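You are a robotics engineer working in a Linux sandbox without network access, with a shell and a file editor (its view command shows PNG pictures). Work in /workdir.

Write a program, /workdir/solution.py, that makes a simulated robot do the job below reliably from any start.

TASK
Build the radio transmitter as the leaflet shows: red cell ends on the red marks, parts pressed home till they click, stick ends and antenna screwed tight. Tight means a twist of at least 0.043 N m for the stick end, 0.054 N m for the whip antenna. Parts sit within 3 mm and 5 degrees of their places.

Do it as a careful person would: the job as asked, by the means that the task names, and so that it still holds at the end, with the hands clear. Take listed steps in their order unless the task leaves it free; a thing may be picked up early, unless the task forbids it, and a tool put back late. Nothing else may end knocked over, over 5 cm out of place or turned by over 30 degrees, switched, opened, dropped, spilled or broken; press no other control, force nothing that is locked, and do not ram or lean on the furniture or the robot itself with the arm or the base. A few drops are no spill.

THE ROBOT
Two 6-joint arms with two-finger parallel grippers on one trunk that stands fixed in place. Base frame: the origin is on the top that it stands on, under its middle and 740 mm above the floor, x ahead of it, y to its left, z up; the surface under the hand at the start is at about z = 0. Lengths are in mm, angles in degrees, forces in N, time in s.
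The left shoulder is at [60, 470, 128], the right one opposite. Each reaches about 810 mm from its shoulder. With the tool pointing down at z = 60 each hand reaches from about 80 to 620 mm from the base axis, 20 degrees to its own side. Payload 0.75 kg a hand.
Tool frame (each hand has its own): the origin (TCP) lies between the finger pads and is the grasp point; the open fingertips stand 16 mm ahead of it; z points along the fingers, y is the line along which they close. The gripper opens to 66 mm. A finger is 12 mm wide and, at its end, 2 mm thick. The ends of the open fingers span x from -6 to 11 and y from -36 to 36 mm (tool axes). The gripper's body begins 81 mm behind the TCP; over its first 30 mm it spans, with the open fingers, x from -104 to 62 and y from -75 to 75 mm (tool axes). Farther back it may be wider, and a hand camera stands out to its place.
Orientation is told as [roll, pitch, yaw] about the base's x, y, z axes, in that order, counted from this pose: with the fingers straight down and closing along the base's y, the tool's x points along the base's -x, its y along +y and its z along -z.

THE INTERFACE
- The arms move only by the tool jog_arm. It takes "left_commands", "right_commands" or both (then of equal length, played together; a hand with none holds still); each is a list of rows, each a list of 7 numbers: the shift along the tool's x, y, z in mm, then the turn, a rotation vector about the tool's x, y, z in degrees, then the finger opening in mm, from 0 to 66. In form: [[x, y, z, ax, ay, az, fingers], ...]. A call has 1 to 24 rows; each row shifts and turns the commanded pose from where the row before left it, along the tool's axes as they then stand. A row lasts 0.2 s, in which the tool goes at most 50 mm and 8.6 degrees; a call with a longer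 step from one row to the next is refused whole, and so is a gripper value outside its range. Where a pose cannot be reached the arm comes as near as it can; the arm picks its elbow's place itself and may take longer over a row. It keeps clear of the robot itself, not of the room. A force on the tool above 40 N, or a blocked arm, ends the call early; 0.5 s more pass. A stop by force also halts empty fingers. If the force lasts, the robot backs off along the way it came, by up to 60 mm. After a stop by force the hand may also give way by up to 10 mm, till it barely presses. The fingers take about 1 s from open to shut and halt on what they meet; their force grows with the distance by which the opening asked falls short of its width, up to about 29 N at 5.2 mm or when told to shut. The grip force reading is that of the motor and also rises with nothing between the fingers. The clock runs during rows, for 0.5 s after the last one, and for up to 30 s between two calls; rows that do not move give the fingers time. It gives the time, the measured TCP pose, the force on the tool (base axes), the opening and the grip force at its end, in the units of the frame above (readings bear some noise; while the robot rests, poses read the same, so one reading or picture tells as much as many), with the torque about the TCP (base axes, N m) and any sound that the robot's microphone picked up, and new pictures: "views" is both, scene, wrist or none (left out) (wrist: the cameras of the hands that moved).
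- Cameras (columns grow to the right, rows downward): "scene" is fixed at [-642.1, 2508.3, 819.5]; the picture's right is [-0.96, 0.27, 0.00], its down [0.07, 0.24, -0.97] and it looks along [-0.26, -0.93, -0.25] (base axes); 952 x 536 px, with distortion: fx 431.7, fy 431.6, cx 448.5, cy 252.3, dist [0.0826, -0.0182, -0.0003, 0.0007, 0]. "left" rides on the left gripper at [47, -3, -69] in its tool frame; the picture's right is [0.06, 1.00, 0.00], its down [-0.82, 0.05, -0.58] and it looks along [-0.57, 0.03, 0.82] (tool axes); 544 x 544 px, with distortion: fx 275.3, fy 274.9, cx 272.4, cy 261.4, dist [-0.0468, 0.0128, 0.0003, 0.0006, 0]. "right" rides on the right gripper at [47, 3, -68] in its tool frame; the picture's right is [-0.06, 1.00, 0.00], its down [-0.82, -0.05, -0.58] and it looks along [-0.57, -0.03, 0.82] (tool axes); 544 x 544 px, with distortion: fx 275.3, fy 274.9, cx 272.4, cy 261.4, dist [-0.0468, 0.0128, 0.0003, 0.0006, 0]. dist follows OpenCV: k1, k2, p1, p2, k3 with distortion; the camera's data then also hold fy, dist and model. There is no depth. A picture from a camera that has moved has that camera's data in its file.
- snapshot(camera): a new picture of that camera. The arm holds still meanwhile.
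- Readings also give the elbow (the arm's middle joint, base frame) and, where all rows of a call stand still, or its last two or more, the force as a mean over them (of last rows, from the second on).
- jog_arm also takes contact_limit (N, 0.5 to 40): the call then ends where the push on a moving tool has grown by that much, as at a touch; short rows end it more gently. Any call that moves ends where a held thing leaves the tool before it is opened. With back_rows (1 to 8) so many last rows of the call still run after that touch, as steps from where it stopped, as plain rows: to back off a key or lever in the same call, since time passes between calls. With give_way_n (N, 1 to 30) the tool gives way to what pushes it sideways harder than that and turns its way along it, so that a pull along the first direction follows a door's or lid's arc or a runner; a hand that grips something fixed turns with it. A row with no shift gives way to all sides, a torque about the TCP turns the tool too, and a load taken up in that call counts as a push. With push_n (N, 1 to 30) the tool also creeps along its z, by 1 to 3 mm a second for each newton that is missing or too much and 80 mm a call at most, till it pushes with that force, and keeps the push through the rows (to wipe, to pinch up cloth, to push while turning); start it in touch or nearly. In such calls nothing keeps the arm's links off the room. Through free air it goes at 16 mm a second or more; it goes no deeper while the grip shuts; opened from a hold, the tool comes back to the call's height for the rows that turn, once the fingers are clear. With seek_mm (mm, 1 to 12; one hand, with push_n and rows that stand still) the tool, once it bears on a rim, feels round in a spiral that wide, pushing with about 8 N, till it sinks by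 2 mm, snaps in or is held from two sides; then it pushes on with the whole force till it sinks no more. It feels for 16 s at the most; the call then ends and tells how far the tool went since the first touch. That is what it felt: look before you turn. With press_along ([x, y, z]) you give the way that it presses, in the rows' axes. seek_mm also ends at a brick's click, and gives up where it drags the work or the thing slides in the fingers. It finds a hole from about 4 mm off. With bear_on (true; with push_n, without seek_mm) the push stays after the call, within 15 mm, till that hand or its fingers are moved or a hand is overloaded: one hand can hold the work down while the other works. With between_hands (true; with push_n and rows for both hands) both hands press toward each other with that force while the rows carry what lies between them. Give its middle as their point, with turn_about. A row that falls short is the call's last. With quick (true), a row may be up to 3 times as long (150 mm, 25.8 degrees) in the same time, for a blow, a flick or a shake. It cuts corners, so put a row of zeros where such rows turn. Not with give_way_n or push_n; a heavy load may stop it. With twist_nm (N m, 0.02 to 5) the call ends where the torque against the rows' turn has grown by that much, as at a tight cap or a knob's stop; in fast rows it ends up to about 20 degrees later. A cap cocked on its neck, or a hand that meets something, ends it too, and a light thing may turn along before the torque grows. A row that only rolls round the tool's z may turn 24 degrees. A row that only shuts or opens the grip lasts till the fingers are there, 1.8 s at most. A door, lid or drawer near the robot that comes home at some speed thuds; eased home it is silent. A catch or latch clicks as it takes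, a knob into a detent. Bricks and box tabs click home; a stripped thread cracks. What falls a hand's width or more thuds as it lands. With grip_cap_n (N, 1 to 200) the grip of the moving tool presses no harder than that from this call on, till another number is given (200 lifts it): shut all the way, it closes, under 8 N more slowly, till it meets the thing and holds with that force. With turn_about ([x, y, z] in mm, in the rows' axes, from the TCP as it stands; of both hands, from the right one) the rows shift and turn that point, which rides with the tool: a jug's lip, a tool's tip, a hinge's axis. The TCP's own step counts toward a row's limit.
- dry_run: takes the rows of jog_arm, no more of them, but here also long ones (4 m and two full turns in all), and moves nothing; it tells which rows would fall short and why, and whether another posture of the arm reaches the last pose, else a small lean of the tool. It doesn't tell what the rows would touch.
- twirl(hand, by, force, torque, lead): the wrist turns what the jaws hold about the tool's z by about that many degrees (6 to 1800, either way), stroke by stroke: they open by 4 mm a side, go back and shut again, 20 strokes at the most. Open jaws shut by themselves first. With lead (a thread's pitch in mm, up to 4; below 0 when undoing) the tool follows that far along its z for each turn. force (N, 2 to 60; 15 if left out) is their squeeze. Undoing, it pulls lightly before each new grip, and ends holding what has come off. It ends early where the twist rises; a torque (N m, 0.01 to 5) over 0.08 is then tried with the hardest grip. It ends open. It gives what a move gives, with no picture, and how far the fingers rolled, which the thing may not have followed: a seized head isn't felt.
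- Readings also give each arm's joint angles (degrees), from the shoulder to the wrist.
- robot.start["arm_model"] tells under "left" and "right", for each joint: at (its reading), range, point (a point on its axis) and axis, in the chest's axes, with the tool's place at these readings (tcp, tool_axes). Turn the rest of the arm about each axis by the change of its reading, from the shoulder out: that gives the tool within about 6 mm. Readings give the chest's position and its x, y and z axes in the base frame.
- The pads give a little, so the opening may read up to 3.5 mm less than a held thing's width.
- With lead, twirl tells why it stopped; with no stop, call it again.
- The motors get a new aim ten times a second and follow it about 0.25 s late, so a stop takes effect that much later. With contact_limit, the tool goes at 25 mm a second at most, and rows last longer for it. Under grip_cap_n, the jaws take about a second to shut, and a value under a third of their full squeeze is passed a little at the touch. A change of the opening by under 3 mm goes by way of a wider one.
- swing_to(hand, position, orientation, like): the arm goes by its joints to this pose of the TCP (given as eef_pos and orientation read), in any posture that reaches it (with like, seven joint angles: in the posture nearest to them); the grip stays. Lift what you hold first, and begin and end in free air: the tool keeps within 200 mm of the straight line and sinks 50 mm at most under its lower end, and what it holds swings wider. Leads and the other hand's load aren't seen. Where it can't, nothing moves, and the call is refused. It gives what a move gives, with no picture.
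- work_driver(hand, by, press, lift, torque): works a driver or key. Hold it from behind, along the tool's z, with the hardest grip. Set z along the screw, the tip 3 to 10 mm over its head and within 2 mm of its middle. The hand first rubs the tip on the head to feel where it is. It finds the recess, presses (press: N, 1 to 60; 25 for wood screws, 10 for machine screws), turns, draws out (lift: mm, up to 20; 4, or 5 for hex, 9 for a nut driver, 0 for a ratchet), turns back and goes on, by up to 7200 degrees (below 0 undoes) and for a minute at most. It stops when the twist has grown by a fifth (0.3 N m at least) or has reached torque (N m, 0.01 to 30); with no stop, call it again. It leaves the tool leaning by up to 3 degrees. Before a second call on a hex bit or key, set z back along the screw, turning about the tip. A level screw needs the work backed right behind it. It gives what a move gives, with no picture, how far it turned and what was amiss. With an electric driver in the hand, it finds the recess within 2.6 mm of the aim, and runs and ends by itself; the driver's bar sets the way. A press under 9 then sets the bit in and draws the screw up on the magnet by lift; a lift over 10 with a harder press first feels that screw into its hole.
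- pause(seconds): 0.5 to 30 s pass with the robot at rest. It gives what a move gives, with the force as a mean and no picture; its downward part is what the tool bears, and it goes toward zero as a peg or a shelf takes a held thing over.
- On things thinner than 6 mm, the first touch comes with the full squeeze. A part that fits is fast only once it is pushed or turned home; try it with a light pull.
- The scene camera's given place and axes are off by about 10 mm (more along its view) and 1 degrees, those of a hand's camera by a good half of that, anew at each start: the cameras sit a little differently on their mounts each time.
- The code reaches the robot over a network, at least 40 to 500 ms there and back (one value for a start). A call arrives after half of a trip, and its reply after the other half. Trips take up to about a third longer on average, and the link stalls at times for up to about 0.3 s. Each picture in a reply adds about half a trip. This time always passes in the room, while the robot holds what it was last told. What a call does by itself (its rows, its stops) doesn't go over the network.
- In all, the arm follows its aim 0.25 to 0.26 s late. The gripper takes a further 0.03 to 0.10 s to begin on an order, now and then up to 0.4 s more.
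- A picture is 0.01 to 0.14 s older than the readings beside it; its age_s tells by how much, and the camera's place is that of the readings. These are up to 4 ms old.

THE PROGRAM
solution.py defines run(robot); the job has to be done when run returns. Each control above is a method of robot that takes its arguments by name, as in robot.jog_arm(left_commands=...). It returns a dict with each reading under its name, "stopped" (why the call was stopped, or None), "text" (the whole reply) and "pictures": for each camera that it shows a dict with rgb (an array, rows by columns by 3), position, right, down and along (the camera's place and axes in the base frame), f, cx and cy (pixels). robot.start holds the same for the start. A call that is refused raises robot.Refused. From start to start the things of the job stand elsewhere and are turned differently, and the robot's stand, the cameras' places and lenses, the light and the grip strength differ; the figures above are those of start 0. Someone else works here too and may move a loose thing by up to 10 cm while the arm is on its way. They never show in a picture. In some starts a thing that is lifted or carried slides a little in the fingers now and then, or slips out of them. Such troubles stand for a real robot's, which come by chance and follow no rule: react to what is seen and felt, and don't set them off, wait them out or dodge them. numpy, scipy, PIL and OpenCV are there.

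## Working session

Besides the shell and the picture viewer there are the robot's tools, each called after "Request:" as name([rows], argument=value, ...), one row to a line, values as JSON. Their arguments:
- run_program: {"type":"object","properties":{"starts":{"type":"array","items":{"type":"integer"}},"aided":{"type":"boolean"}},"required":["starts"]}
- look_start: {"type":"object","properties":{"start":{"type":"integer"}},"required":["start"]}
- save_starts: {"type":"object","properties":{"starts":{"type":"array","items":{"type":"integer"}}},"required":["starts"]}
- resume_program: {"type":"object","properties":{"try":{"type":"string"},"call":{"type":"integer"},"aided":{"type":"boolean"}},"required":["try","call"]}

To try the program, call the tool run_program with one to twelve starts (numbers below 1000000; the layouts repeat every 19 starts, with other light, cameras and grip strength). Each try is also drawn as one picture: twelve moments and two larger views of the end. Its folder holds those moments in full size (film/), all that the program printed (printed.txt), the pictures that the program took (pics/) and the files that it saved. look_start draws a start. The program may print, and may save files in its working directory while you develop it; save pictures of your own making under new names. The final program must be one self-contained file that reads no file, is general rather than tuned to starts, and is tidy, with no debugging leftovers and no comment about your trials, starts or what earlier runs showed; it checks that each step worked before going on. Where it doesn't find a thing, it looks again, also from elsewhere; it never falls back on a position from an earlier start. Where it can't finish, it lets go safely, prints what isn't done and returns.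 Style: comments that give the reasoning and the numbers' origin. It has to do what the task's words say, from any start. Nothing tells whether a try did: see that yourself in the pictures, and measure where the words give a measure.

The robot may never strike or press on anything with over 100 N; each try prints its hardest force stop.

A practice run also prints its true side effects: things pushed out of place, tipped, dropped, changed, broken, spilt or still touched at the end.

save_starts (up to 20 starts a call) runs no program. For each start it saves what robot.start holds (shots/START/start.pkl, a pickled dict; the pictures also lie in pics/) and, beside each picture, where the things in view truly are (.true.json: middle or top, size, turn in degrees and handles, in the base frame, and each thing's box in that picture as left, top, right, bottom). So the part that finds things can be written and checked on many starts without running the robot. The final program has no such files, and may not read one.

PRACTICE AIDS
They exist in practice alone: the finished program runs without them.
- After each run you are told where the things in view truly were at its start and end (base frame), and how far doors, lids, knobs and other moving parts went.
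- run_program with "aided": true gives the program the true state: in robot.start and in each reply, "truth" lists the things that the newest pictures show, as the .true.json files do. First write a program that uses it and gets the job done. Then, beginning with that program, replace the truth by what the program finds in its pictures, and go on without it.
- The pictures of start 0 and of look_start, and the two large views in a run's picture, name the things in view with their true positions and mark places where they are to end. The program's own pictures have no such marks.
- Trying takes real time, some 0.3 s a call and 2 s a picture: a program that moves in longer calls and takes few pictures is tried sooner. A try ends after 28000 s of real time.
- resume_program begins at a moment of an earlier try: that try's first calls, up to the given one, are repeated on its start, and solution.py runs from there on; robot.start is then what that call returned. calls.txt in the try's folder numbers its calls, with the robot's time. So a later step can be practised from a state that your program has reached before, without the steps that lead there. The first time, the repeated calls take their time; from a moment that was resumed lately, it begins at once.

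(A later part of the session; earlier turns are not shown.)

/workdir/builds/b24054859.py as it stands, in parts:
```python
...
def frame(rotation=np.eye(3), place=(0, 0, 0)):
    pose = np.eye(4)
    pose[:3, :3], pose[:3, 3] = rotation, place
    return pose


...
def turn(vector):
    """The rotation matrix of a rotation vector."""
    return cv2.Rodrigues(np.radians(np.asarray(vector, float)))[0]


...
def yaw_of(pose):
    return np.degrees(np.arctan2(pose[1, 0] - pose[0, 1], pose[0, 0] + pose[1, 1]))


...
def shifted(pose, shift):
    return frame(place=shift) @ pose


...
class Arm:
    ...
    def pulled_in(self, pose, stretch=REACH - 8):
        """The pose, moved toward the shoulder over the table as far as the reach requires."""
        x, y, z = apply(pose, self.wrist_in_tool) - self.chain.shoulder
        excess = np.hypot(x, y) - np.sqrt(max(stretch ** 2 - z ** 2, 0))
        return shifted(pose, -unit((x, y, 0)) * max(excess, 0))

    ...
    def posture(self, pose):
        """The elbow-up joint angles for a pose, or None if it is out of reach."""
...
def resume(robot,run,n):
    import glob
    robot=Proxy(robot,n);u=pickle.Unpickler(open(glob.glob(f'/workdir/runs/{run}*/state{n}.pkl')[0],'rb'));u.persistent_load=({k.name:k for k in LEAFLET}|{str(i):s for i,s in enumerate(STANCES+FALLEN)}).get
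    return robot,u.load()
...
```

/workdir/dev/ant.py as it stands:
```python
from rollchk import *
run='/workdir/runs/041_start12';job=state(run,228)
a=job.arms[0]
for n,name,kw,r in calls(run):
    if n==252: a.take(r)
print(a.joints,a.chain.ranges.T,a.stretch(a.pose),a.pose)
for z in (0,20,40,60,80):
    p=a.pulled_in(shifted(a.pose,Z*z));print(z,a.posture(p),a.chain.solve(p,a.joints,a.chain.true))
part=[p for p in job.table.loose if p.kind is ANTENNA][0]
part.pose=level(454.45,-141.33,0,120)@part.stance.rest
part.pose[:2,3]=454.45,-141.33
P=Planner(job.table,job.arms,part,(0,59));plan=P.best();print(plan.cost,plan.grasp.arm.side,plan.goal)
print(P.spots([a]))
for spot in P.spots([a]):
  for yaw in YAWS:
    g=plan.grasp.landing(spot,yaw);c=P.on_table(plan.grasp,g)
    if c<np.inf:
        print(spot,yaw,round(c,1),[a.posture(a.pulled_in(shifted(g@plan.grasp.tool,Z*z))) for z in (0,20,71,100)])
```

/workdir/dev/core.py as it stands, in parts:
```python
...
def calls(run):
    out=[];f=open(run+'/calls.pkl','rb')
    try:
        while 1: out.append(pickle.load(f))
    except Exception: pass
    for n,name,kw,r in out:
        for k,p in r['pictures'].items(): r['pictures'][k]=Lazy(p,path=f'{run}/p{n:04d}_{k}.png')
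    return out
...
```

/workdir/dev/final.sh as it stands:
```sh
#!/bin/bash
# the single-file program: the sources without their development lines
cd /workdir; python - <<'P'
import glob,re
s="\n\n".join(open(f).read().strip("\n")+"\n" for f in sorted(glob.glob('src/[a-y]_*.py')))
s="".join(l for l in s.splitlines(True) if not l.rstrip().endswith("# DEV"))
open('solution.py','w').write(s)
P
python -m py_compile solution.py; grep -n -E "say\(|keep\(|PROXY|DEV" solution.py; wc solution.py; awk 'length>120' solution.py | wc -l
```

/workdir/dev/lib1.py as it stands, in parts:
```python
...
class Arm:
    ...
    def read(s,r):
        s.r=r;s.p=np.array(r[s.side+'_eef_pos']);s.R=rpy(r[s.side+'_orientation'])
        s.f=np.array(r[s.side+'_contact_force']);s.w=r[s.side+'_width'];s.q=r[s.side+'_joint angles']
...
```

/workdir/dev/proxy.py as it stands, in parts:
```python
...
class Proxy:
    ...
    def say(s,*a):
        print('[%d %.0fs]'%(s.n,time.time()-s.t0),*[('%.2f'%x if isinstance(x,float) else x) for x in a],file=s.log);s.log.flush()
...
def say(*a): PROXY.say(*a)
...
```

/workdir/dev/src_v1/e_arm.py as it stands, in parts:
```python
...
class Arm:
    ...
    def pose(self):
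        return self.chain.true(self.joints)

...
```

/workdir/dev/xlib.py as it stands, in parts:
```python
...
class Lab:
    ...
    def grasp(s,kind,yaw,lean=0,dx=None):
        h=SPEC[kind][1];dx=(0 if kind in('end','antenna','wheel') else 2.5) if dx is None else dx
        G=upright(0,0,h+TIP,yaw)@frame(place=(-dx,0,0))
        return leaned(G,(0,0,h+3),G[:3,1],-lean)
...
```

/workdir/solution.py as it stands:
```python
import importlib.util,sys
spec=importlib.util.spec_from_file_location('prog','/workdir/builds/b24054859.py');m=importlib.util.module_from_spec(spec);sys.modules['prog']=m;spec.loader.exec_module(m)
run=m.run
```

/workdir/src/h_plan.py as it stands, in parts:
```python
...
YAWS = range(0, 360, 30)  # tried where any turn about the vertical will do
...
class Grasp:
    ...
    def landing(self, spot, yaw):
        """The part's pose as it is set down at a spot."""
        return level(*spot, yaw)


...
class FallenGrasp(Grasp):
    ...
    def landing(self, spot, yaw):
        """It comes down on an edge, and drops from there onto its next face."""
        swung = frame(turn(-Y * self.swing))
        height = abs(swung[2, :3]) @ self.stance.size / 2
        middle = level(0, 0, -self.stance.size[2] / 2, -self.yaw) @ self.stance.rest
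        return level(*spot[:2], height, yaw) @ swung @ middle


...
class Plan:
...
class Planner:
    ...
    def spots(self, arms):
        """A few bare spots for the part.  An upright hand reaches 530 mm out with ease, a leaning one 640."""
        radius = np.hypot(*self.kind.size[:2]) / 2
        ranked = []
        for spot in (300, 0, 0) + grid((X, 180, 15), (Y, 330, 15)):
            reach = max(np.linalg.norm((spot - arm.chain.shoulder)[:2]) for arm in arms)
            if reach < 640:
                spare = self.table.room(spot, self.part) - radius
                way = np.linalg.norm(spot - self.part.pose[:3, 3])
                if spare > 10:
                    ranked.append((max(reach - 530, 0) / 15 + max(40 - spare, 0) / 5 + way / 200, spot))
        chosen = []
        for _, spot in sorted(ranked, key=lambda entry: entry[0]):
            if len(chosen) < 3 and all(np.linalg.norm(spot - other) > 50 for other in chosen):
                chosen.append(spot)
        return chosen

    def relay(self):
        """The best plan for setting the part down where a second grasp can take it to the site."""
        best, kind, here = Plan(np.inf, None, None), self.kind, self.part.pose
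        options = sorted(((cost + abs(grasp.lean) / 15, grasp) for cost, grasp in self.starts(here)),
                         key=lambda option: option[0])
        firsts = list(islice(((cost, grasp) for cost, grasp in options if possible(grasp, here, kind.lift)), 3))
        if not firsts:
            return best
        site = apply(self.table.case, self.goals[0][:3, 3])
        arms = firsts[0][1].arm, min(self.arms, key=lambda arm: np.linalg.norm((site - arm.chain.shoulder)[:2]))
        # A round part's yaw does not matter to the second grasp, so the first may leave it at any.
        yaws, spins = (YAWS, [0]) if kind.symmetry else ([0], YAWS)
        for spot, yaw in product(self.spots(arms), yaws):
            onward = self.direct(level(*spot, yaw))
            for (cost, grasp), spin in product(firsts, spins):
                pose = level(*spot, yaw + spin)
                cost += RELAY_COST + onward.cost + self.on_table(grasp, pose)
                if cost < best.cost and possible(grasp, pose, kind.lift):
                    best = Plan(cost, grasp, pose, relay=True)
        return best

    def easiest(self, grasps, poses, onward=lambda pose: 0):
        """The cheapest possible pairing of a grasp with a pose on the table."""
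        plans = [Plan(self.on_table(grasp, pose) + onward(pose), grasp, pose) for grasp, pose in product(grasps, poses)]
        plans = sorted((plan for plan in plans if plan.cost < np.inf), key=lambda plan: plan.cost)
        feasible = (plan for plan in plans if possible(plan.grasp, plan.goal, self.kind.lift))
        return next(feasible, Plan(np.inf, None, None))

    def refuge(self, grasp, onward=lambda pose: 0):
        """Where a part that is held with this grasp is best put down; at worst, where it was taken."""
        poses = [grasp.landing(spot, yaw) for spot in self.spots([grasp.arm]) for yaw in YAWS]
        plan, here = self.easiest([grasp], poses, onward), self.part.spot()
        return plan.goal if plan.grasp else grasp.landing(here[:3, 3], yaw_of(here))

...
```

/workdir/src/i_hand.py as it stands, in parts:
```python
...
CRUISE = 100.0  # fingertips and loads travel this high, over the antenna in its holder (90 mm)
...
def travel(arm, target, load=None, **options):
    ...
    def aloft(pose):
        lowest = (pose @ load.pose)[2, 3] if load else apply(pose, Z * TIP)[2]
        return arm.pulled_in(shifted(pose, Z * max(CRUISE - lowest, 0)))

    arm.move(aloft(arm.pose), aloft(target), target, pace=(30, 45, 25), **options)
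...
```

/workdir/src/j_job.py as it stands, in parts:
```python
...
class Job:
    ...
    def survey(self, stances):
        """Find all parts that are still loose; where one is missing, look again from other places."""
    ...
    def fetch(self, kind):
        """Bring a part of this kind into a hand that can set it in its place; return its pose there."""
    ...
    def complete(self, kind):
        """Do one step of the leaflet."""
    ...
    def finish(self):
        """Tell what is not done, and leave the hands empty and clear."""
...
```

View /workdir/tmp/a.png

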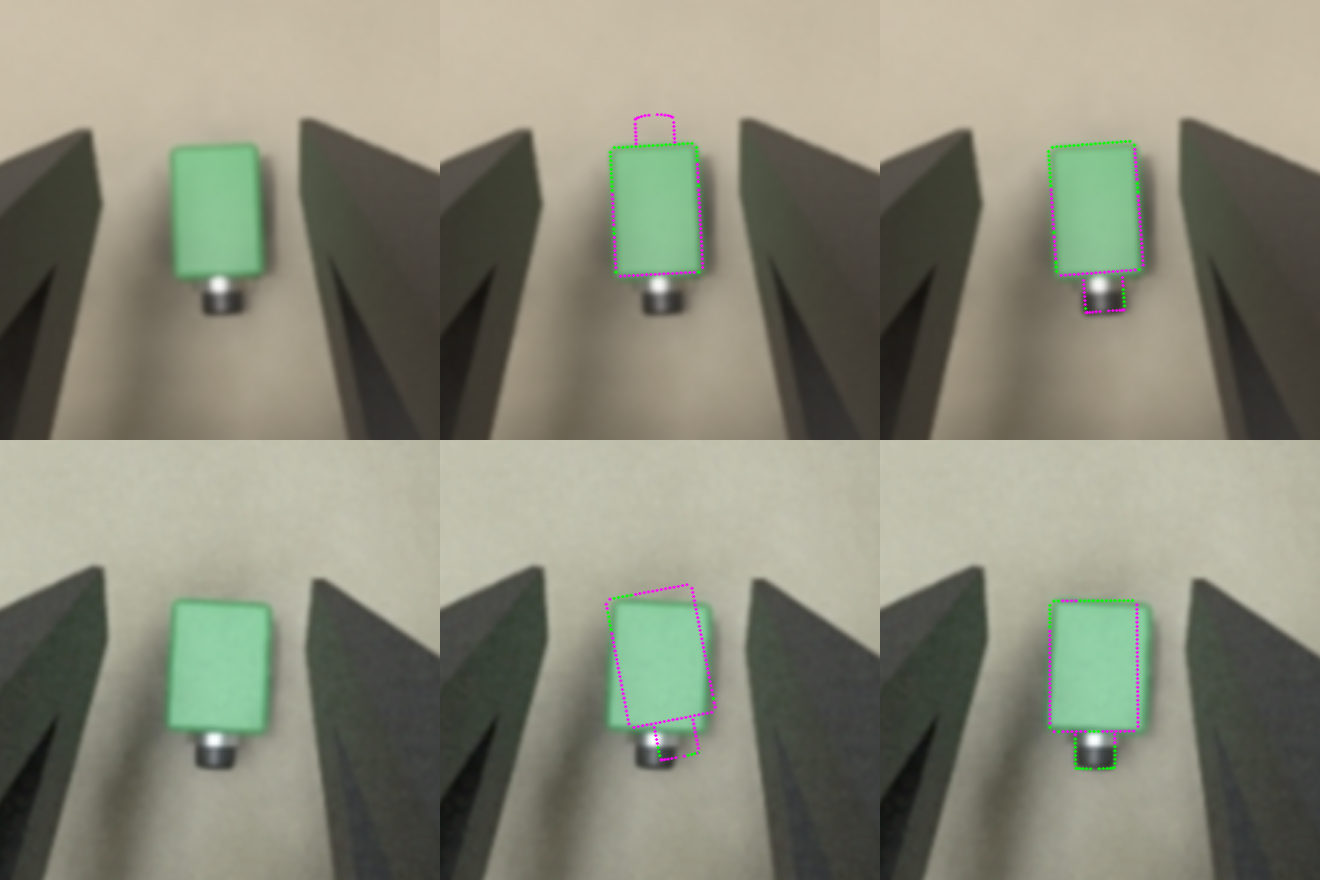

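```bash
cd /workdir; python - <<'P'
def sub(f,a,b):
    s=open(f).read();assert s.count(a)==1,(f,a,s.count(a));open(f,'w').write(s.replace(a,b))
sub('src/h_plan.py','''"""A few bare spots for the part.  An upright hand reaches 530 mm out with ease, a leaning one 640."""''','''"""Bare spots for the part, the best first.  An upright hand reaches 530 mm with ease, a leaning one 640."""''')
sub('src/h_plan.py','''            if len(chosen) < 3 and all(np.linalg.norm(spot - other) > 50 for other in chosen):''','''            if all(np.linalg.norm(spot - other) > 50 for other in chosen):''')
sub('src/h_plan.py','''product(self.spots(arms), yaws)''','''product(self.spots(arms)[:3], yaws)''')
sub('src/h_plan.py','''        poses = [grasp.landing(spot, yaw) for spot in self.spots([grasp.arm]) for yaw in YAWS]
        plan, here = self.easiest([grasp], poses, onward), self.part.spot()
        return plan.goal if plan.grasp else grasp.landing(here[:3, 3], yaw_of(here))''','''        best = Plan(np.inf, grasp, self.part.pose)
        for rank, spot in enumerate(self.spots([grasp.arm])):
            if rank < best.cost:  # each step down the list costs 1
                poses = [grasp.landing(spot, yaw) for yaw in YAWS]
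                plan = self.easiest([grasp], poses, lambda pose: rank + onward(pose))
                best = plan if plan.cost < best.cost else best
        return best.goal''')
sub('src/i_hand.py','''        return arm.pulled_in(shifted(pose, Z * max(CRUISE - lowest, 0)))
''','''        raised, righting = shifted(pose, Z * max(CRUISE - lowest, 0)), np.cross(Z, pose[:3, 2])
        # Up there the wrist may be at its stop, unless it gives up some of a steep lean.
        poses = (arm.pulled_in(frame(turn(righting * k) @ pose[:3, :3], raised[:3, 3])) for k in range(0, 60, 15))
        return next((pose for pose in poses if arm.posture(pose) is not None), raised)
''')
P
cd dev; python ant.py | tail -32 | cut -c1-220; cd ..
cat > dev/x_top3.py <<'P'
import traceback
def run(robot):
    try:
        t=robot.start['clock'];ref={}
        for r,c in (('039_start12',200),('042_start25',94),('042_start3',91)):
            ref[r,c]=float([l.split()[1] for l in open(f'/workdir/runs/{r}/calls.txt') if l.split()[0]==str(c)][0])
        r,c=min(ref,key=lambda k:abs(ref[k]-t))
        robot,job=resume(robot,r,c);say(t,ref)
        try:
            if c==200: job.complete(ANTENNA)
            elif c==94:
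                job.survey(STANCES+FALLEN);job.complete(BUTTON)
            else:
                job.survey(STANCES+FALLEN)
                job.table.loose=[p for p in job.table.loose if p.kind is not END or p.pose[1,3]<-100]
                job.fetch(END);say('FETCHED')
        except Trouble as t: say('GIVING UP',t)
        job.finish()
    except Exception: say(traceback.format_exc());raise
    say('END')
P
grep -E "^(94|91) " runs/042_start25/calls.txt runs/042_start3/calls.txt; bash dev/build.sh dev/x_top3.py
```

```text
[315. 270.   0.] 300 0.7 [array([ 16.65,  -9.08, 155.13, 105.33,  35.04,  43.64]), array([ 16.66, -14.07, 153.73,  95.52,  33.98,  55.3 ]), array([ 16.72, -24.03, 148.64,  72.32,  35.85,  82.86]), array([ 16.74, -27.99, 
[120. 225.   0.] 0 1.0 [array([113.13,   5.09, 137.35, -47.91,  74.98, -35.53]), array([113.13,   1.57, 136.32, -46.98,  78.01, -39.06]), array([113.14,  -6.05, 132.42, -45.5 ,  85.88, -47.63]), array([113.14,  -9.45, 12
[120. 225.   0.] 30 0.0 [array([103.83,  15.17, 121.62, -33.3 ,  88.08, -29.04]), array([103.84,  12.37, 120.73, -33.21,  91.14, -31.12]), array([103.85,   6.19, 117.3 , -33.53,  99.1 , -36.53]), array([103.85,   3.34, 1
[120. 225.   0.] 90 0.0 [array([ 80.9 ,  26.1 , 102.72,  -5.83, 104.85,  -6.25]), array([ 80.91,  23.85, 101.89,  -5.92, 107.93,  -6.62]), array([ 80.92,  18.88,  98.62,  -6.28, 116.11,  -7.69]), array([ 80.93,  16.59,  
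[120. 225.   0.] 120 7.7 [array([ 68.88,  25.91, 103.02,   8.67, 104.56,   8.15]), array([ 68.89,  23.65, 102.18,   8.78, 107.63,   8.59]), array([ 68.9 ,  18.66,  98.91,   9.22, 115.81,   9.84]), array([ 68.91,  16.37, 
[120. 225.   0.] 210 0.0 [array([ 37.02,   4.  , 138.71,  50.91,  73.73,  36.65]), array([ 37.03,   0.39, 137.66,  49.86,  76.75,  40.34]), array([ 37.06,  -7.38, 133.7 ,  48.16,  84.6 ,  49.26]), array([ 37.08, -10.83, 
[120. 225.   0.] 240 4.7 [array([ 33.46,  -9.7 , 155.8 ,  70.21,  58.76,  41.96]), array([ 33.48, -14.76, 154.38,  66.5 ,  61.25,  49.01]), array([ 33.53, -24.82, 149.23,  59.62,  68.39,  64.13]), array([ 33.56, -28.8 , 
[120. 225.   0.] 330 0.1 [array([117.43,  -8.26, 154.45, -66.67,  60.28, -40.78]), array([117.43, -13.16, 153.07, -63.32,  62.86, -47.42]), array([117.44, -23.02, 148.05, -57.11,  70.11, -61.83]), array([117.44, -26.98, 
[330. -15.   0.] 0 0.2 [array([ 77.41,  38.34,  80.34, -58.13,  66.19, -72.59]), array([ 77.41,  36.51,  79.44, -57.05,  67.62, -75.15]), array([ 77.43,  32.62,  75.88, -54.5 ,  71.74, -81.88]), array([ 77.43,  30.95,  7
[330. -15.   0.] 210 1.2 [array([43.03, 57.03, 44.22, 50.27, 97.38, 71.64]), array([43.03, 55.85, 42.65, 50.51, 99.16, 73.75]), array([ 43.05,  53.16,  38.07,  51.46, 103.83,  79.41]), array([ 43.06,  50.27,  38.03,  51.
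[330. -15.   0.] 330 6.9 [array([ 72.02,  26.19, 102.61, -76.48,  35.28, -75.09]), array([ 72.02,  23.94, 101.78, -72.01,  36.09, -80.46]), array([ 72.04,  18.97,  98.51, -61.43,  39.28, -93.48]), array([  72.05,   16.69
[390. 225.   0.] 0 7.8 [array([ 55.91,   8.53, 132.11, -84.11,  43.37, -53.28]), array([ 55.92,   5.28, 131.14, -79.42,  43.93, -59.55]), array([ 55.94,  -1.8 , 127.43, -68.4 ,  46.82, -74.68]), array([ 55.96,  -5.01, 12
[390. 225.   0.] 120 7.9 [None, None, None, None]
[390. 225.   0.] 150 1.8 [None, None, None, None]
[390. 225.   0.] 180 0.1 [array([ 25.31,  50.7 ,  56.42,  24.38, 121.55,  29.42]), None, None, None]
[390. 225.   0.] 210 0.5 [array([ 17.78,  39.49,  77.83,  37.75, 102.23,  43.09]), array([ 17.79,  37.7 ,  76.92,  38.09, 104.39,  44.76]), array([ 17.8 ,  33.93,  73.28,  39.36, 110.25,  49.49]), array([ 17.81,  32.33, 
[390. 225.   0.] 240 0.6 [array([ 12.54,  27.05, 100.73,  51.17,  80.31,  51.02]), array([12.55, 24.84, 99.89, 50.74, 82.27, 53.4 ]), array([12.57, 19.98, 96.62, 50.  , 87.56, 59.65]), array([12.58, 17.75, 94.03, 49.83, 
[390. 225.   0.] 270 0.5 [array([ 12.13,  14.68, 122.11,  69.88,  57.01,  54.7 ]), array([ 12.14,  11.86, 121.21,  67.55,  58.41,  58.85]), array([ 12.16,   5.64, 117.77,  62.27,  62.65,  69.03]), array([ 12.17,   2.77, 
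[390. 225.   0.] 300 0.8 [array([ 21.06,   4.39, 138.13, 104.33,  31.68,  49.02]), array([ 21.07,   0.82, 137.09,  96.28,  30.93,  58.26]), array([ 21.1 ,  -6.89, 133.15,  75.7 ,  31.96,  81.87]), array([ 21.12, -10.32, 
[420. -15.   0.] 240 3.0 [array([36.44, 51.45, 55.09, 55.  , 76.2 , 81.54]), array([36.45, 50.03, 53.87, 54.44, 77.75, 83.75]), array([36.47, 47.49, 48.79, 53.16, 82.35, 89.97]), array([36.47, 46.9 , 44.33, 52.61, 85.46,
[360. 330.   0.] 0 0.6 [array([ 46.17,  -6.73, 152.64, -98.79,  37.73, -44.48]), array([ 46.18, -11.45, 151.31, -90.38,  37.17, -54.81]), array([ 46.23, -21.04, 146.46, -70.82,  39.42, -78.95]), array([ 46.25, -24.95, 14
[360. 330.   0.] 150 0.0 [array([ 25.88,  38.97,  78.83,  -2.03, 116.05,  -2.8 ]), array([ 25.89,  37.17,  77.92,  -2.09, 118.76,  -2.95]), None, None]
[360. 330.   0.] 180 0.0 [array([ 15.8 ,  37.15,  82.21,  14.79, 112.74,  15.9 ]), array([ 15.8 ,  35.29,  81.32,  15.07, 115.41,  16.62]), array([ 15.82,  31.31,  77.8 ,  16.06, 122.65,  18.77]), None]
[360. 330.   0.] 210 0.0 [array([  6.26,  30.64,  94.19,  29.62, 101.27,  30.54]), array([  6.26,  28.56,  93.35,  29.9 , 103.83,  31.98]), array([  6.28,  24.03,  90.04,  30.98, 110.65,  36.  ]), array([  6.29,  21.97, 
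[360. 330.   0.] 240 0.0 [array([ -1.78,  21.02, 111.3 ,  43.68,  85.17,  40.06]), array([ -1.77,  18.54, 110.45,  43.47,  87.62,  42.33]), array([ -1.76,  13.07, 107.15,  43.38,  94.08,  48.26]), array([ -1.75,  10.55, 
[360. 330.   0.] 270 0.1 [array([ -6.36,   9.49, 130.33,  60.69,  66.81,  45.44]), array([ -6.35,   6.33, 129.38,  59.13,  68.93,  49.3 ]), array([ -6.33,  -0.59, 125.73,  55.92,  74.75,  58.7 ]), array([ -6.31,  -3.73, 
[360. 330.   0.] 300 0.4 [array([ -2.51,  -3.  , 148.  ,  86.98,  45.75,  46.86]), array([ -2.5 ,  -7.27, 146.79,  81.38,  46.39,  54.68]), array([ -2.47, -16.21, 142.3 ,  69.01,  50.07,  72.56]), array([ -2.45, -19.98, 
[ 195. -150.    0.] 240 3.2 [array([64.26, 43.28, 70.97, 60.36, 50.19, 90.55]), array([64.27, 41.6 , 69.99, 58.4 , 51.57, 93.55]), array([ 64.28,  38.14,  66.09,  53.64,  55.79, 101.25]), array([ 64.29,  36.77,  62.87,  
[ 195. -150.    0.] 300 1.2 [array([  83.07,   35.08,   86.48,  -63.82,   22.68, -101.33]), array([  83.07,   33.15,   85.61,  -57.53,   24.03, -108.07]), array([  83.09,   28.97,   82.19,  -44.38,   28.79, -122.49]), ar
[ 120. -165.    0.] 240 2.6 [array([72.65, 40.89, 75.53, 62.03, 42.52, 93.22]), array([72.65, 39.14, 74.6 , 59.39, 43.87, 96.74]), array([ 72.67,  35.47,  70.88,  53.1 ,  48.09, 105.49]), array([ 72.68,  33.95,  67.84,  
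[ 255. -135.    0.] 270 1.2 [array([ 65.04,  35.26,  86.07,  64.89,  22.78, 102.35]), array([ 65.05,  33.33,  85.19,  58.69,  24.16, 109.02]), array([ 65.06,  29.18,  81.76,  45.72,  28.95, 123.27]), array([ 65.07,  27.3
[ 255. -135.    0.] 330 0.5 [array([ 83.82,  43.46,  70.71, -58.73,  50.17, -90.18]), array([ 83.83,  41.78,  69.73, -56.76,  51.56, -93.18]), array([  83.84,   38.34,   65.82,  -51.99,   55.78, -100.88]), array([  83.84
runs/042_start25/calls.txt:91 270.8 s jog_arm
runs/042_start25/calls.txt:94 280.6 s jog_arm
runs/042_start3/calls.txt:91 271.2 s jog_arm
runs/042_start3/calls.txt:94 282.2 s jog_arm
```

Request:
resume_program(try="039_start12", call=200)

```text
start 12: the program ran to its end; ended at 735 s after 90 calls; force stops 0; side effects: none; picture: runs/043_start12/film.png
truly, at the start (base frame, mm): transmitter case middle [323.0, 109.0, 20.0], turned -91.0 degrees; stick gimbal middle [423.0, 347.0, 23.0], turned -31.0 degrees; gimbal bezel middle [306.0, 329.0, 8.0], turned -165.0 degrees; stick end middle [330.0, 241.0, 8.0], turned 87.0 degrees; button module middle [332.0, -134.0, 14.0], turned -92.0 degrees; trim wheel middle [456.0, 275.0, 8.0], turned -164.0 degrees; gimbal bezel middle [275.0, 440.0, 8.0], turned 152.0 degrees; stick end middle [433.0, 44.0, 8.0], turned 111.0 degrees; trim wheel middle [563.0, -177.0, 8.0], turned -70.0 degrees; round cell middle [393.0, -33.0, 9.0], turned 179.0 degrees; battery cover middle [474.0, 51.0, 11.0], turned -91.0 degrees; whip antenna middle [490.0, -140.0, 48.0], turned -90.0 degrees; drone battery middle [290.0, -230.0, 11.0], turned -84.0 degrees; flight controller middle [380.0, -230.0, 4.0], turned -102.0 degrees; nose camera middle [457.0, -232.0, 11.0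], turned -60.0 degrees; top deck middle [316.0, -310.0, 16.0], turned -90.0 degrees
truly, at the end (base frame, mm): transmitter case middle [317.0, 112.0, 20.0], turned -87.0 degrees; stick gimbal middle [423.0, 347.0, 23.0], turned -31.0 degrees; screen module middle [323.0, 112.0, 31.0], turned -87.0 degrees; gimbal bezel middle [306.0, 329.0, 8.0], turned -165.0 degrees; stick end middle [330.0, 241.0, 8.0], turned 87.0 degrees; button module middle [366.0, 193.0, 33.0], turned -88.0 degrees; trim wheel middle [372.0, 73.0, 38.0], turned 168.0 degrees; round cell middle [240.0, 96.0, 9.0], turned 92.0 degrees; gimbal bezel middle [275.0, 440.0, 8.0], turned 152.0 degrees; button module middle [374.0, 37.0, 33.0], turned 93.0 degrees; trim wheel middle [368.0, 157.0, 38.0], turned 23.0 degrees; round cell middle [271.0, 70.0, 29.0], turned -88.0 degrees; battery cover middle [474.0, 51.0, 11.0], turned -91.0 degrees; whip antenna middle [370.0, 115.0, 73.0], turned -110.0 degrees; top deck middle [316.0, -310.0, 16.0], turned -90.0 degrees; propeller tube middle [297.0, 525.0, 43.0], turned -90.0 degrees
Not done: cell not fitted, cover not fitted, gimbal not fitted, gimbal not fitted, bezel not fitted, bezel not fitted, stick end not fitted, stick end not fitted.
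```

Request:
resume_program(try="042_start25", call=94)

```text
start 25: the program ran to its end; ended at 534 s after 87 calls; force stops 0; side effects: none; picture: runs/044_start25/film.png
truly, at the start (base frame, mm): transmitter case middle [351.0, 54.0, 20.0], turned -89.0 degrees; stick gimbal middle [318.0, 196.0, 23.0], turned -68.0 degrees; stick gimbal middle [328.0, 293.0, 23.0], turned 0.0 degrees; screen module middle [245.0, 313.0, 11.0], turned -168.0 degrees; gimbal bezel middle [163.0, 172.0, 8.0], turned 44.0 degrees; button module middle [363.0, -111.0, 14.0], turned 169.0 degrees; trim wheel middle [168.0, 23.0, 8.0], turned 174.0 degrees; round cell middle [77.0, -97.0, 9.0], turned 8.0 degrees; gimbal bezel middle [268.0, 444.0, 8.0], turned 120.0 degrees; stick end middle [501.0, 0.0, 8.0], turned 59.0 degrees; trim wheel middle [459.0, -48.0, 8.0], turned -151.0 degrees; round cell middle [277.0, -167.0, 9.0], turned -173.0 degrees; battery cover middle [479.0, 165.0, 11.0], turned -106.0 degrees; whip antenna middle [490.0, -140.0, 48.0], turned -90.0 degrees; drone battery middle [290.0, -230.0, 11.0], turned -84.0 degrees; flight controller middle [380.0, -230.0, 4.0], turned -102.0 degrees
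truly, at the end (base frame, mm): transmitter case middle [351.0, 53.0, 20.0], turned -89.0 degrees; stick gimbal middle [318.0, 196.0, 23.0], turned -68.0 degrees; stick gimbal middle [328.0, 293.0, 23.0], turned 0.0 degrees; screen module middle [245.0, 313.0, 11.0], turned -168.0 degrees; gimbal bezel middle [163.0, 172.0, 8.0], turned 44.0 degrees; stick end middle [142.0, -220.0, 8.0], turned -87.0 degrees; trim wheel middle [168.0, 23.0, 8.0], turned 174.0 degrees; round cell middle [77.0, -97.0, 9.0], turned 8.0 degrees; gimbal bezel middle [268.0, 444.0, 8.0], turned 120.0 degrees; button module middle [402.0, 132.0, 35.0], turned 91.0 degrees; round cell middle [277.0, -167.0, 9.0], turned -173.0 degrees; battery cover middle [479.0, 165.0, 11.0], turned -106.0 degrees; whip antenna middle [490.0, -140.0, 48.0], turned -90.0 degrees; top deck middle [316.0, -310.0, 16.0], turned -90.0 degrees; propeller tube middle [297.0, 525.0, 43.0], turned -90.0 degrees; field battery middle [225.0, 515.0, 28.0], turned -115.0 degrees
Not done: screen not fitted, wheel not fitted, wheel not fitted, cell not fitted, cell not fitted, cover not fitted, gimbal not fitted, gimbal not fitted, bezel not fitted, bezel not fitted, stick end not fitted, stick end not fitted, antenna not fitted.
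```

Request:
resume_program(try="042_start3", call=91)

```text
start 3: the program ran to its end; ended at 406 s after 39 calls; force stops 0; side effects: none; picture: runs/045_start3/film.png
truly, at the start (base frame, mm): transmitter case middle [353.0, 31.0, 20.0], turned -90.0 degrees; stick gimbal middle [211.0, 83.0, 23.0], turned 157.0 degrees; stick gimbal middle [290.0, 183.0, 23.0], turned 62.0 degrees; screen module middle [180.0, 167.0, 11.0], turned 176.0 degrees; gimbal bezel middle [431.0, 238.0, 8.0], turned -20.0 degrees; stick end middle [448.0, -238.0, 8.0], turned 142.0 degrees; button module middle [475.0, -98.0, 14.0], turned 90.0 degrees; trim wheel middle [216.0, -114.0, 8.0], turned 93.0 degrees; round cell middle [414.0, -127.0, 9.0], turned 165.0 degrees; gimbal bezel middle [157.0, 274.0, 8.0], turned -35.0 degrees; stick end middle [242.0, -13.0, 8.0], turned -147.0 degrees; button module middle [453.0, -61.0, 14.0], turned -96.0 degrees; trim wheel middle [176.0, -68.0, 8.0], turned -47.0 degrees; round cell middle [378.0, -188.0, 9.0], turned 162.0 degrees; battery cover middle [482.0, 57.0, 11.0], turned 100.0 degrees; whip antenna middle [490.0, -190.0, 48.0], turned -90.0 degrees
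truly, at the end (base frame, mm): transmitter case middle [353.0, 31.0, 20.0], turned -90.0 degrees; stick gimbal middle [211.0, 83.0, 23.0], turned 157.0 degrees; stick gimbal middle [290.0, 183.0, 23.0], turned 62.0 degrees; screen module middle [180.0, 167.0, 11.0], turned 176.0 degrees; gimbal bezel middle [431.0, 238.0, 8.0], turned -20.0 degrees; stick end middle [205.0, 29.0, 7.0], turned 25.0 degrees; button module middle [475.0, -98.0, 14.0], turned 90.0 degrees; trim wheel middle [216.0, -114.0, 8.0], turned 93.0 degrees; round cell middle [414.0, -127.0, 9.0], turned 165.0 degrees; gimbal bezel middle [157.0, 274.0, 8.0], turned -35.0 degrees; stick end middle [242.0, -13.0, 8.0], turned -147.0 degrees; button module middle [453.0, -61.0, 14.0], turned -96.0 degrees; trim wheel middle [116.0, -42.0, 8.0], turned 82.0 degrees; battery cover middle [482.0, 57.0, 11.0], turned 100.0 degrees; whip antenna middle [490.0, -190.0, 48.0], turned -90.0 degrees; propeller tube middle [297.0, 475.0, 43.0], turned -90.0 degrees
Not done: screen not fitted, button not fitted, button not fitted, wheel not fitted, wheel not fitted, cell not fitted, cell not fitted, cover not fitted, gimbal not fitted, gimbal not fitted, bezel not fitted, bezel not fitted, stick end not fitted, stick end not fitted, antenna not fitted.
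```

```bash
cd /workdir; for r in 043_start12 044_start25 045_start3; do echo == $r; grep -v -E "sight|fingers|find case|touch down|spare|   down|sink to|   case|seen offset|  slow|  centre|gripped|press |   part" runs/$r/log.txt | cut -c1-250; done
```

```text
== 043_start12
[200 0s] 501.60 {('039_start12', 200): 501.6, ('042_start25', 94): 280.6, ('042_start3', 91): 271.2}
[200 0s] STATE saved
[200 0s] PLAN antenna [ 455.27 -109.26] right 180 10 18.00 relay [ 456.25 -141.81] 120.00
[201 6s]    stances *90:0.80/47.6 0:0.35/-20.6
[206 19s]    held 0.71 65.26 change [-2.78  0.07 -1.15  0.17  1.75  0.01] vs ideal [-3.32  0.07 -1.26  0.17  1.75  0.01] w 10.60 
[207 27s]    held 0.74 69.27 change [-1.43  0.17 -0.92  0.11  0.79  0.01] vs ideal [-4.78  0.24 -2.13  0.28  2.54  0.02] w 10.60 
[213 42s]    let go at [2.25 2.09 5.88] 89.34
[215 47s]    stances *90:0.86/57.7 0:0.14/-48.4
[215 47s] PLAN antenna [ 457.95 -139.01] left 0 38.00 9.00 relay [465. 180.] -90.00
[217 56s]    stances *90:0.96/69.7 0:0.18/-67.8
[226 72s]    held 0.92 58.81 change [-2.84 -1.45  2.55 -1.73  1.81  0.65] vs ideal [-1.   -1.45  3.56 -1.73  1.81  0.65] w 9.70 
[228 81s]    held 0.81 49.88 change [ 0.13  0.42 -0.03  0.88 -0.09 -0.31] vs ideal [-0.88 -1.03  3.51 -0.85  1.71  0.33] w 9.20 SLID
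[232 88s]    let go at [ 0.31 -0.36  0.09] 0.24
[234 92s]    stances *0:0.77/19.0 90:0.26/-27.5
[234 92s] PLAN antenna [466.5  179.99] left 60 0 0.00  [ 0. 59.] -30.00
[236 98s]    stances *0:0.73/21.2 90:0.09/-49.8
[241 106s]    held 0.65 61.98 change [-0.36 -1.01 -0.39 -1.44  0.47 -0.  ] vs ideal [-0.09 -0.54  0.61 -1.44  0.47 -0.  ] w 10.60 
[242 109s]    held 0.65 61.56 change [ 0.07  0.06  0.24  0.49 -0.29 -0.  ] vs ideal [-0.01 -0.48  0.85 -0.95  0.18 -0.  ] w 10.60 
[243 112s]    held 0.65 60.61 change [ 0.06  0.06  0.12  0.33 -0.15 -0.  ] vs ideal [-0.03 -0.47  0.73 -1.11  0.32 -0.  ] w 10.60 
[246 119s]    held 0.72 67.62 change [-0.16 -0.42  1.31  1.01 -0.51 -0.01] vs ideal [-0.24 -0.92  1.93 -0.44 -0.05 -0.01] w 10.60 
[246 119s]   ENTERED antenna 0 32.49
[249 125s] STATE saved
[251 133s]   LEFT AT antenna 0.80 35.29 [-0.19 -0.35 32.58  0.15  0.06 -0.  ]
[256 148s]   stroke 0 1020.00 319.55 13.10 [-0.05 -0.03  0.04] 
[261 167s]   stroke 1 700.00 319.89 13.10 [-0.04 -0.1   0.05] 
[267 188s]   stroke 2 380.00 319.69 12.90 [-0.03 -0.01 -0.01] 
[271 215s]   stroke 3 60.00 319.78 12.90 [-0.09 -0.04  0.02] 
[279 255s]    * jog_arm stopped in row 18 (left hand): the torque grew by the amount asked; the commanded pose is now the measured one ['stopped in row 18 (left hand): the torque grew by the amount asked; the commanded pose is now the measured one']
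[284 266s]    * jog_arm stopped in row 4 (left hand): the torque grew by the amount asked; the commanded pose is now the measured one ['stopped in row 4 (left hand): the torque grew by the amount asked; the commanded pose is now the measured one']
[285 268s]   TIGHT 5
[290 278s] END
== 044_start25
[94 0s] 280.60 {('039_start12', 200): 501.6, ('042_start25', 94): 280.6, ('042_start3', 91): 271.2}
[109 73s] SURVEY 15 15 cover 483,165,73 0.95; bezel 271,444,30 0.71; bezel 167,172,43 0.66; screen 248,313,-167 0.82; gimbal 332,294,0 0.87; gimbal 321,196,21 0.86; cell 281,-167,-172 0.78; cell 81,-96,7 0.67; antenna 494,-140,0 0.82; wheel 171,23,0 
[109 73s] STATE saved
[109 74s] PLAN button [134.5   77.15] left 270 0 0.01  [-78.  59.] 180.00
[111 94s]    stances *0:0.39/-14.4 90:0.47/-3.5 90:0.89/37.5
[111 94s] PLAN button [ 197.22 -121.22] right 90 0 0.59  [78. 59.] 0.00
[113 104s]    stances *0:0.29/-28.9 90:0.86/37.7 90:0.51/0.7
[113 105s] PLAN button [129.91  82.38] right 0 38.00 9.01 relay [122.42  60.  ] -90.00
[114 111s]    stances *90:0.82/56.0 0:0.24/-47.4 90:0.44/-7.5
[120 122s]    held 0.84 60.86 change [-0.02 -0.09 -1.13  0.22  0.17  0.06] vs ideal [-0.02  0.36 -1.22  0.22  0.17  0.06] w 14.80 
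[122 132s]    held 0.86 62.25 change [-0.02 -0.03 -0.29  0.41  0.01 -0.  ] vs ideal [-0.04  0.34 -1.51  0.63  0.17  0.05] w 14.80 
[126 141s]    let go at [-0.3   0.68 -0.86] 14.00
[128 147s]    stances *0:0.65/17.8 90:0.26/-14.5 90:0.31/-11.7
[128 148s] PLAN button [122.53  60.65] left 0 0 0.01  [-78.  59.] 0.00
[130 157s]    stances *0:0.90/53.9 90:0.50/0.3 90:0.40/-9.7
[135 166s]    held 0.79 47.64 change [ 0.36 -0.01 -0.25  0.25 -0.21 -0.22] vs ideal [ 1.19 -0.01  1.5   0.25 -0.21 -0.22] w 12.90 
[136 171s]    held 0.89 52.28 change [-0.43  0.02  0.06 -0.01  1.48 -0.01] vs ideal [ 0.75  0.02  1.56  0.25  1.27 -0.23] w 12.90 
[137 175s]    held 0.78 45.84 change [-0.4   0.04  0.04  0.02  1.38 -0.04] vs ideal [ 0.78  0.04  1.53  0.27  1.17 -0.26] w 12.90 
[141 184s]    held 0.64 38.53 change [-0.11  0.03 -0.16  0.01  1.01 -0.03] vs ideal [ 1.08  0.02  1.34  0.26  0.8  -0.25] w 12.90 
[141 185s]   ENTERED button 0 25.34
[143 190s]    * jog_arm None ['heard: snap']
[146 195s] STATE saved
[146 195s] PLAN button [ 204.86 -113.93] right 0 38.00 9.02 relay [ 192.9  -121.21] 30.00
[148 202s]    stances *90:0.87/60.8 0:0.25/-37.7 90:0.44/-7.5
[153 213s]    held 0.82 53.44 change [-0.1   0.05 -0.03 -0.14  0.36  0.03] vs ideal [-1.58  0.05 -0.45 -0.14  0.36  0.03] w 12.90 
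[155 223s]    held 0.91 60.27 change [ 0.08  0.    0.11 -0.01  0.27  0.  ] vs ideal [-1.5   0.06 -0.34 -0.15  0.63  0.04] w 12.90 
[159 232s]    let go at [ 0.8  -0.24 -0.36] 13.72
[161 236s]    stances *0:0.66/19.4 90:0.21/-24.3 90:0.22/-25.7
[161 236s] PLAN button [ 192.34 -121.66] right 0 0 0.56  [78. 59.] 180.00
[163 246s]    stances *0:0.86/49.1 90:0.43/-6.9 90:0.36/-13.6
[168 256s]    held 0.72 45.94 change [ 0.5   0.04  0.07  0.25 -0.86 -0.4 ] vs ideal [ 0.48  0.04  0.97  0.25 -0.86 -0.4 ] w 12.90 
[169 263s]    held 0.73 46.83 change [-0.26  0.03  0.07  0.02  1.55 -0.05] vs ideal [ 0.23  0.07  1.04  0.28  0.69 -0.45] w 12.90 
[170 267s]    held 0.64 40.64 change [-0.43 -0.02  0.23 -0.    1.71 -0.02] vs ideal [ 0.05  0.03  1.19  0.25  0.85 -0.42] w 12.90 
[173 275s]    held 0.58 36.44 change [-0.4  -0.    0.15  0.    1.79 -0.02] vs ideal [ 0.08  0.05  1.11  0.25  0.93 -0.43] w 12.90 
[173 275s]   ENTERED button 0 27.11
[175 281s]    * jog_arm None ['heard: snap']
[181 293s] END
== 045_start3
[91 0s] 271.20 {('039_start12', 200): 501.6, ('042_start25', 94): 280.6, ('042_start3', 91): 271.2}
[107 67s] SURVEY 15 15 cover 484,59,100 0.84; bezel 157,272,55 0.70; bezel 431,242,70 0.58; screen 181,165,176 0.86; gimbal 292,182,62 0.95; gimbal 213,81,67 0.93; cell 417,-124,165 0.79; cell 381,-186,162 0.79; antenna 492,-188,0 0.79; wheel 219,-11
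[107 68s] PLAN stick end [ 178.86 -191.62] right 60 0 0.00  [56. 16.] 90.00
[108 78s]    stances *0:0.89/26.2 90:0.41/-6.4 180:0.90/27.3
[108 78s]    hole 0.6009444 top
[108 78s] PLAN stick end [ 179.31 -192.28] left 270 38.00 9.00 relay [218.7  -18.64] -60.00
[110 84s]    stances *180:0.73/20.1 0:0.50/0.3 90:0.53/2.4
[110 84s]    hole 0.67221844 bottom
[115 91s]    held 0.95 22.48 change [-0.13 -3.7  -2.9  -1.32 -0.24 -0.1 ] vs ideal [-0.13 -3.82 -2.94 -1.32 -0.24 -0.1 ] w 12.50 
[117 98s]    held 0.88 20.97 change [ 0.02 -0.15 -0.1   0.33 -0.01 -0.  ] vs ideal [-0.11 -3.97 -3.04 -1.   -0.25 -0.1 ] w 12.50 
[122 106s]    let go at [ 1.3  -1.49  1.57] 76.39
[124 109s]    stances *90:0.77/16.2 0:0.48/-1.0 180:0.48/-1.0
[124 110s] PLAN stick end [219.55 -23.47] right 180 -20 18.00 relay [231.5  -33.75] 150.00
[126 116s]    stances *90:0.11/-25.2 0:0.10/-22.7 180:0.07/-24.2
[127 118s]    stances *90:0.17/-16.7 0:0.23/-12.8 180:0.23/-12.9
[127 118s] GIVING UP the stick end is not where it was
[130 121s] END
```

```bash
cd /workdir; bash dev/final.sh; cp solution.py dev/final_046.py; rm -rf dev/src_v9; cp -r src dev/src_v9; python -m pyflakes solution.py 2>&1 | head; sed -n 1,45p solution.py; grep -n -i -E "trial|start [0-9]|earlier run|tried|seen in" solution.py | head -20
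```

```text
  2254  14780 112772 solution.py
0
python3.13: No module named pyflakes
"""Build the radio transmitter from its kit, in the order of its leaflet.

The arms' readings are off by several mm and degrees, far more than the parts' play, so the hand
cameras lead.  Models of the parts' edges are fitted to their pictures:

1. Views of the fingers and of the case give each camera's mount and each arm's errors.
2. A survey from above finds the loose parts and whatever else is in the way.
3. Each part is measured from close by and gripped.  It is measured again in the fingers, in one
   picture with the case, and let down into its place.  If no grasp serves for both taking and
   placing it, it is set down on the way and gripped anew.
4. Clips are pressed until they are heard to snap.  Screwed parts are turned until the twist
   stops the hand in two grips running.

When a step fails, the hands are freed, everything is looked at afresh and the step is tried again.
A part that has toppled is stood up again by quarter turns.
"""
from copy import copy
from dataclasses import dataclass, field, replace
from functools import lru_cache
from itertools import islice, product

import cv2
import numpy as np
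from scipy import ndimage
from scipy.spatial.transform import Rotation

# ---------------------------------------------------------------- geometry
# Poses are 4x4 matrices; lengths are in mm, angles in degrees, forces in N.

X, Y, Z = np.eye(3)
FINGERS_DOWN = np.diag([-1.0, 1.0, -1.0])  # the tool's axes at roll = pitch = yaw = 0


def unit(vector):
    vector = np.asarray(vector, float)
    return vector / np.maximum(np.linalg.norm(vector, axis=-1, keepdims=True), 1e-12)


def frame(rotation=np.eye(3), place=(0, 0, 0)):
    pose = np.eye(4)
    pose[:3, :3], pose[:3, 3] = rotation, place
    return pose


def inverse(pose):
14:When a step fails, the hands are freed, everything is looked at afresh and the step is tried again.
402:    """Like fit_edges; but a pattern also fits a period off, so those poses are tried as well."""
417:    """The few best of some trial poses, each tried with all shifts (in the camera's axes)."""
1115:def trial_yaws(length, width):
1158:        yaws, merits = trial_yaws(*size[:2]), []
1279:        trials = [view @ level(0, 0, z) for z in (-1, 0, 1)]
1280:        starts = search_edges(picture, shape, trials, grid((view[:3, 0], 8, 1), (view[:3, 1], 8, 1)), 3)
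1314:    trials = [view @ spot @ level(0, 0, 0, wrapped(yaw, period)) @ stance.rest for yaw in yaws]
1315:    starts = search_edges(picture, shape, trials, grid((view[:3, 0], span, 1.5), (view[:3, 1], span, 1.5)), 2.5)
1316:    best = max((fit(start, 0.25, 0.1) for start in starts), key=lambda one: one.support, default=Fit(trials[0]))
1376:        sightings, tried = [], []
1380:            fresh = len(tried) < 12 and all(distance(spot, other) > 8 for other in tried)
1382:                tried.append(spot)
1398:        trials = [view @ spot @ level(0, 0, 0, half + yaw) for half in (0, 180) for yaw in range(-8, 9, 4)]
1399:        for start in search_edges(picture, shape, trials, shifts, 4, 2):
1409:YAWS = range(0, 360, 30)  # tried where any turn about the vertical will do
1736:            trials = [tool @ leaned(self.pose, Z * (TIP - 4), Y, angle) for angle in range(-24, 25, 4)]
1737:            for start in search_edges(picture, shape, trials, grid((tool[:3, 0], 8, 1), (tool[:3, 2], 9, 1.5)), 3):
2075:        trials = [frame(turn(Z * roll)) @ inverse(picture.camera) @ self.table.case for roll in range(-8, 9, 4)]
2077:        starts = search_edges(picture, CASE, trials, grid((X, 48, 4), (Y, 48, 4), (Z, 15, 15)), 5)
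```

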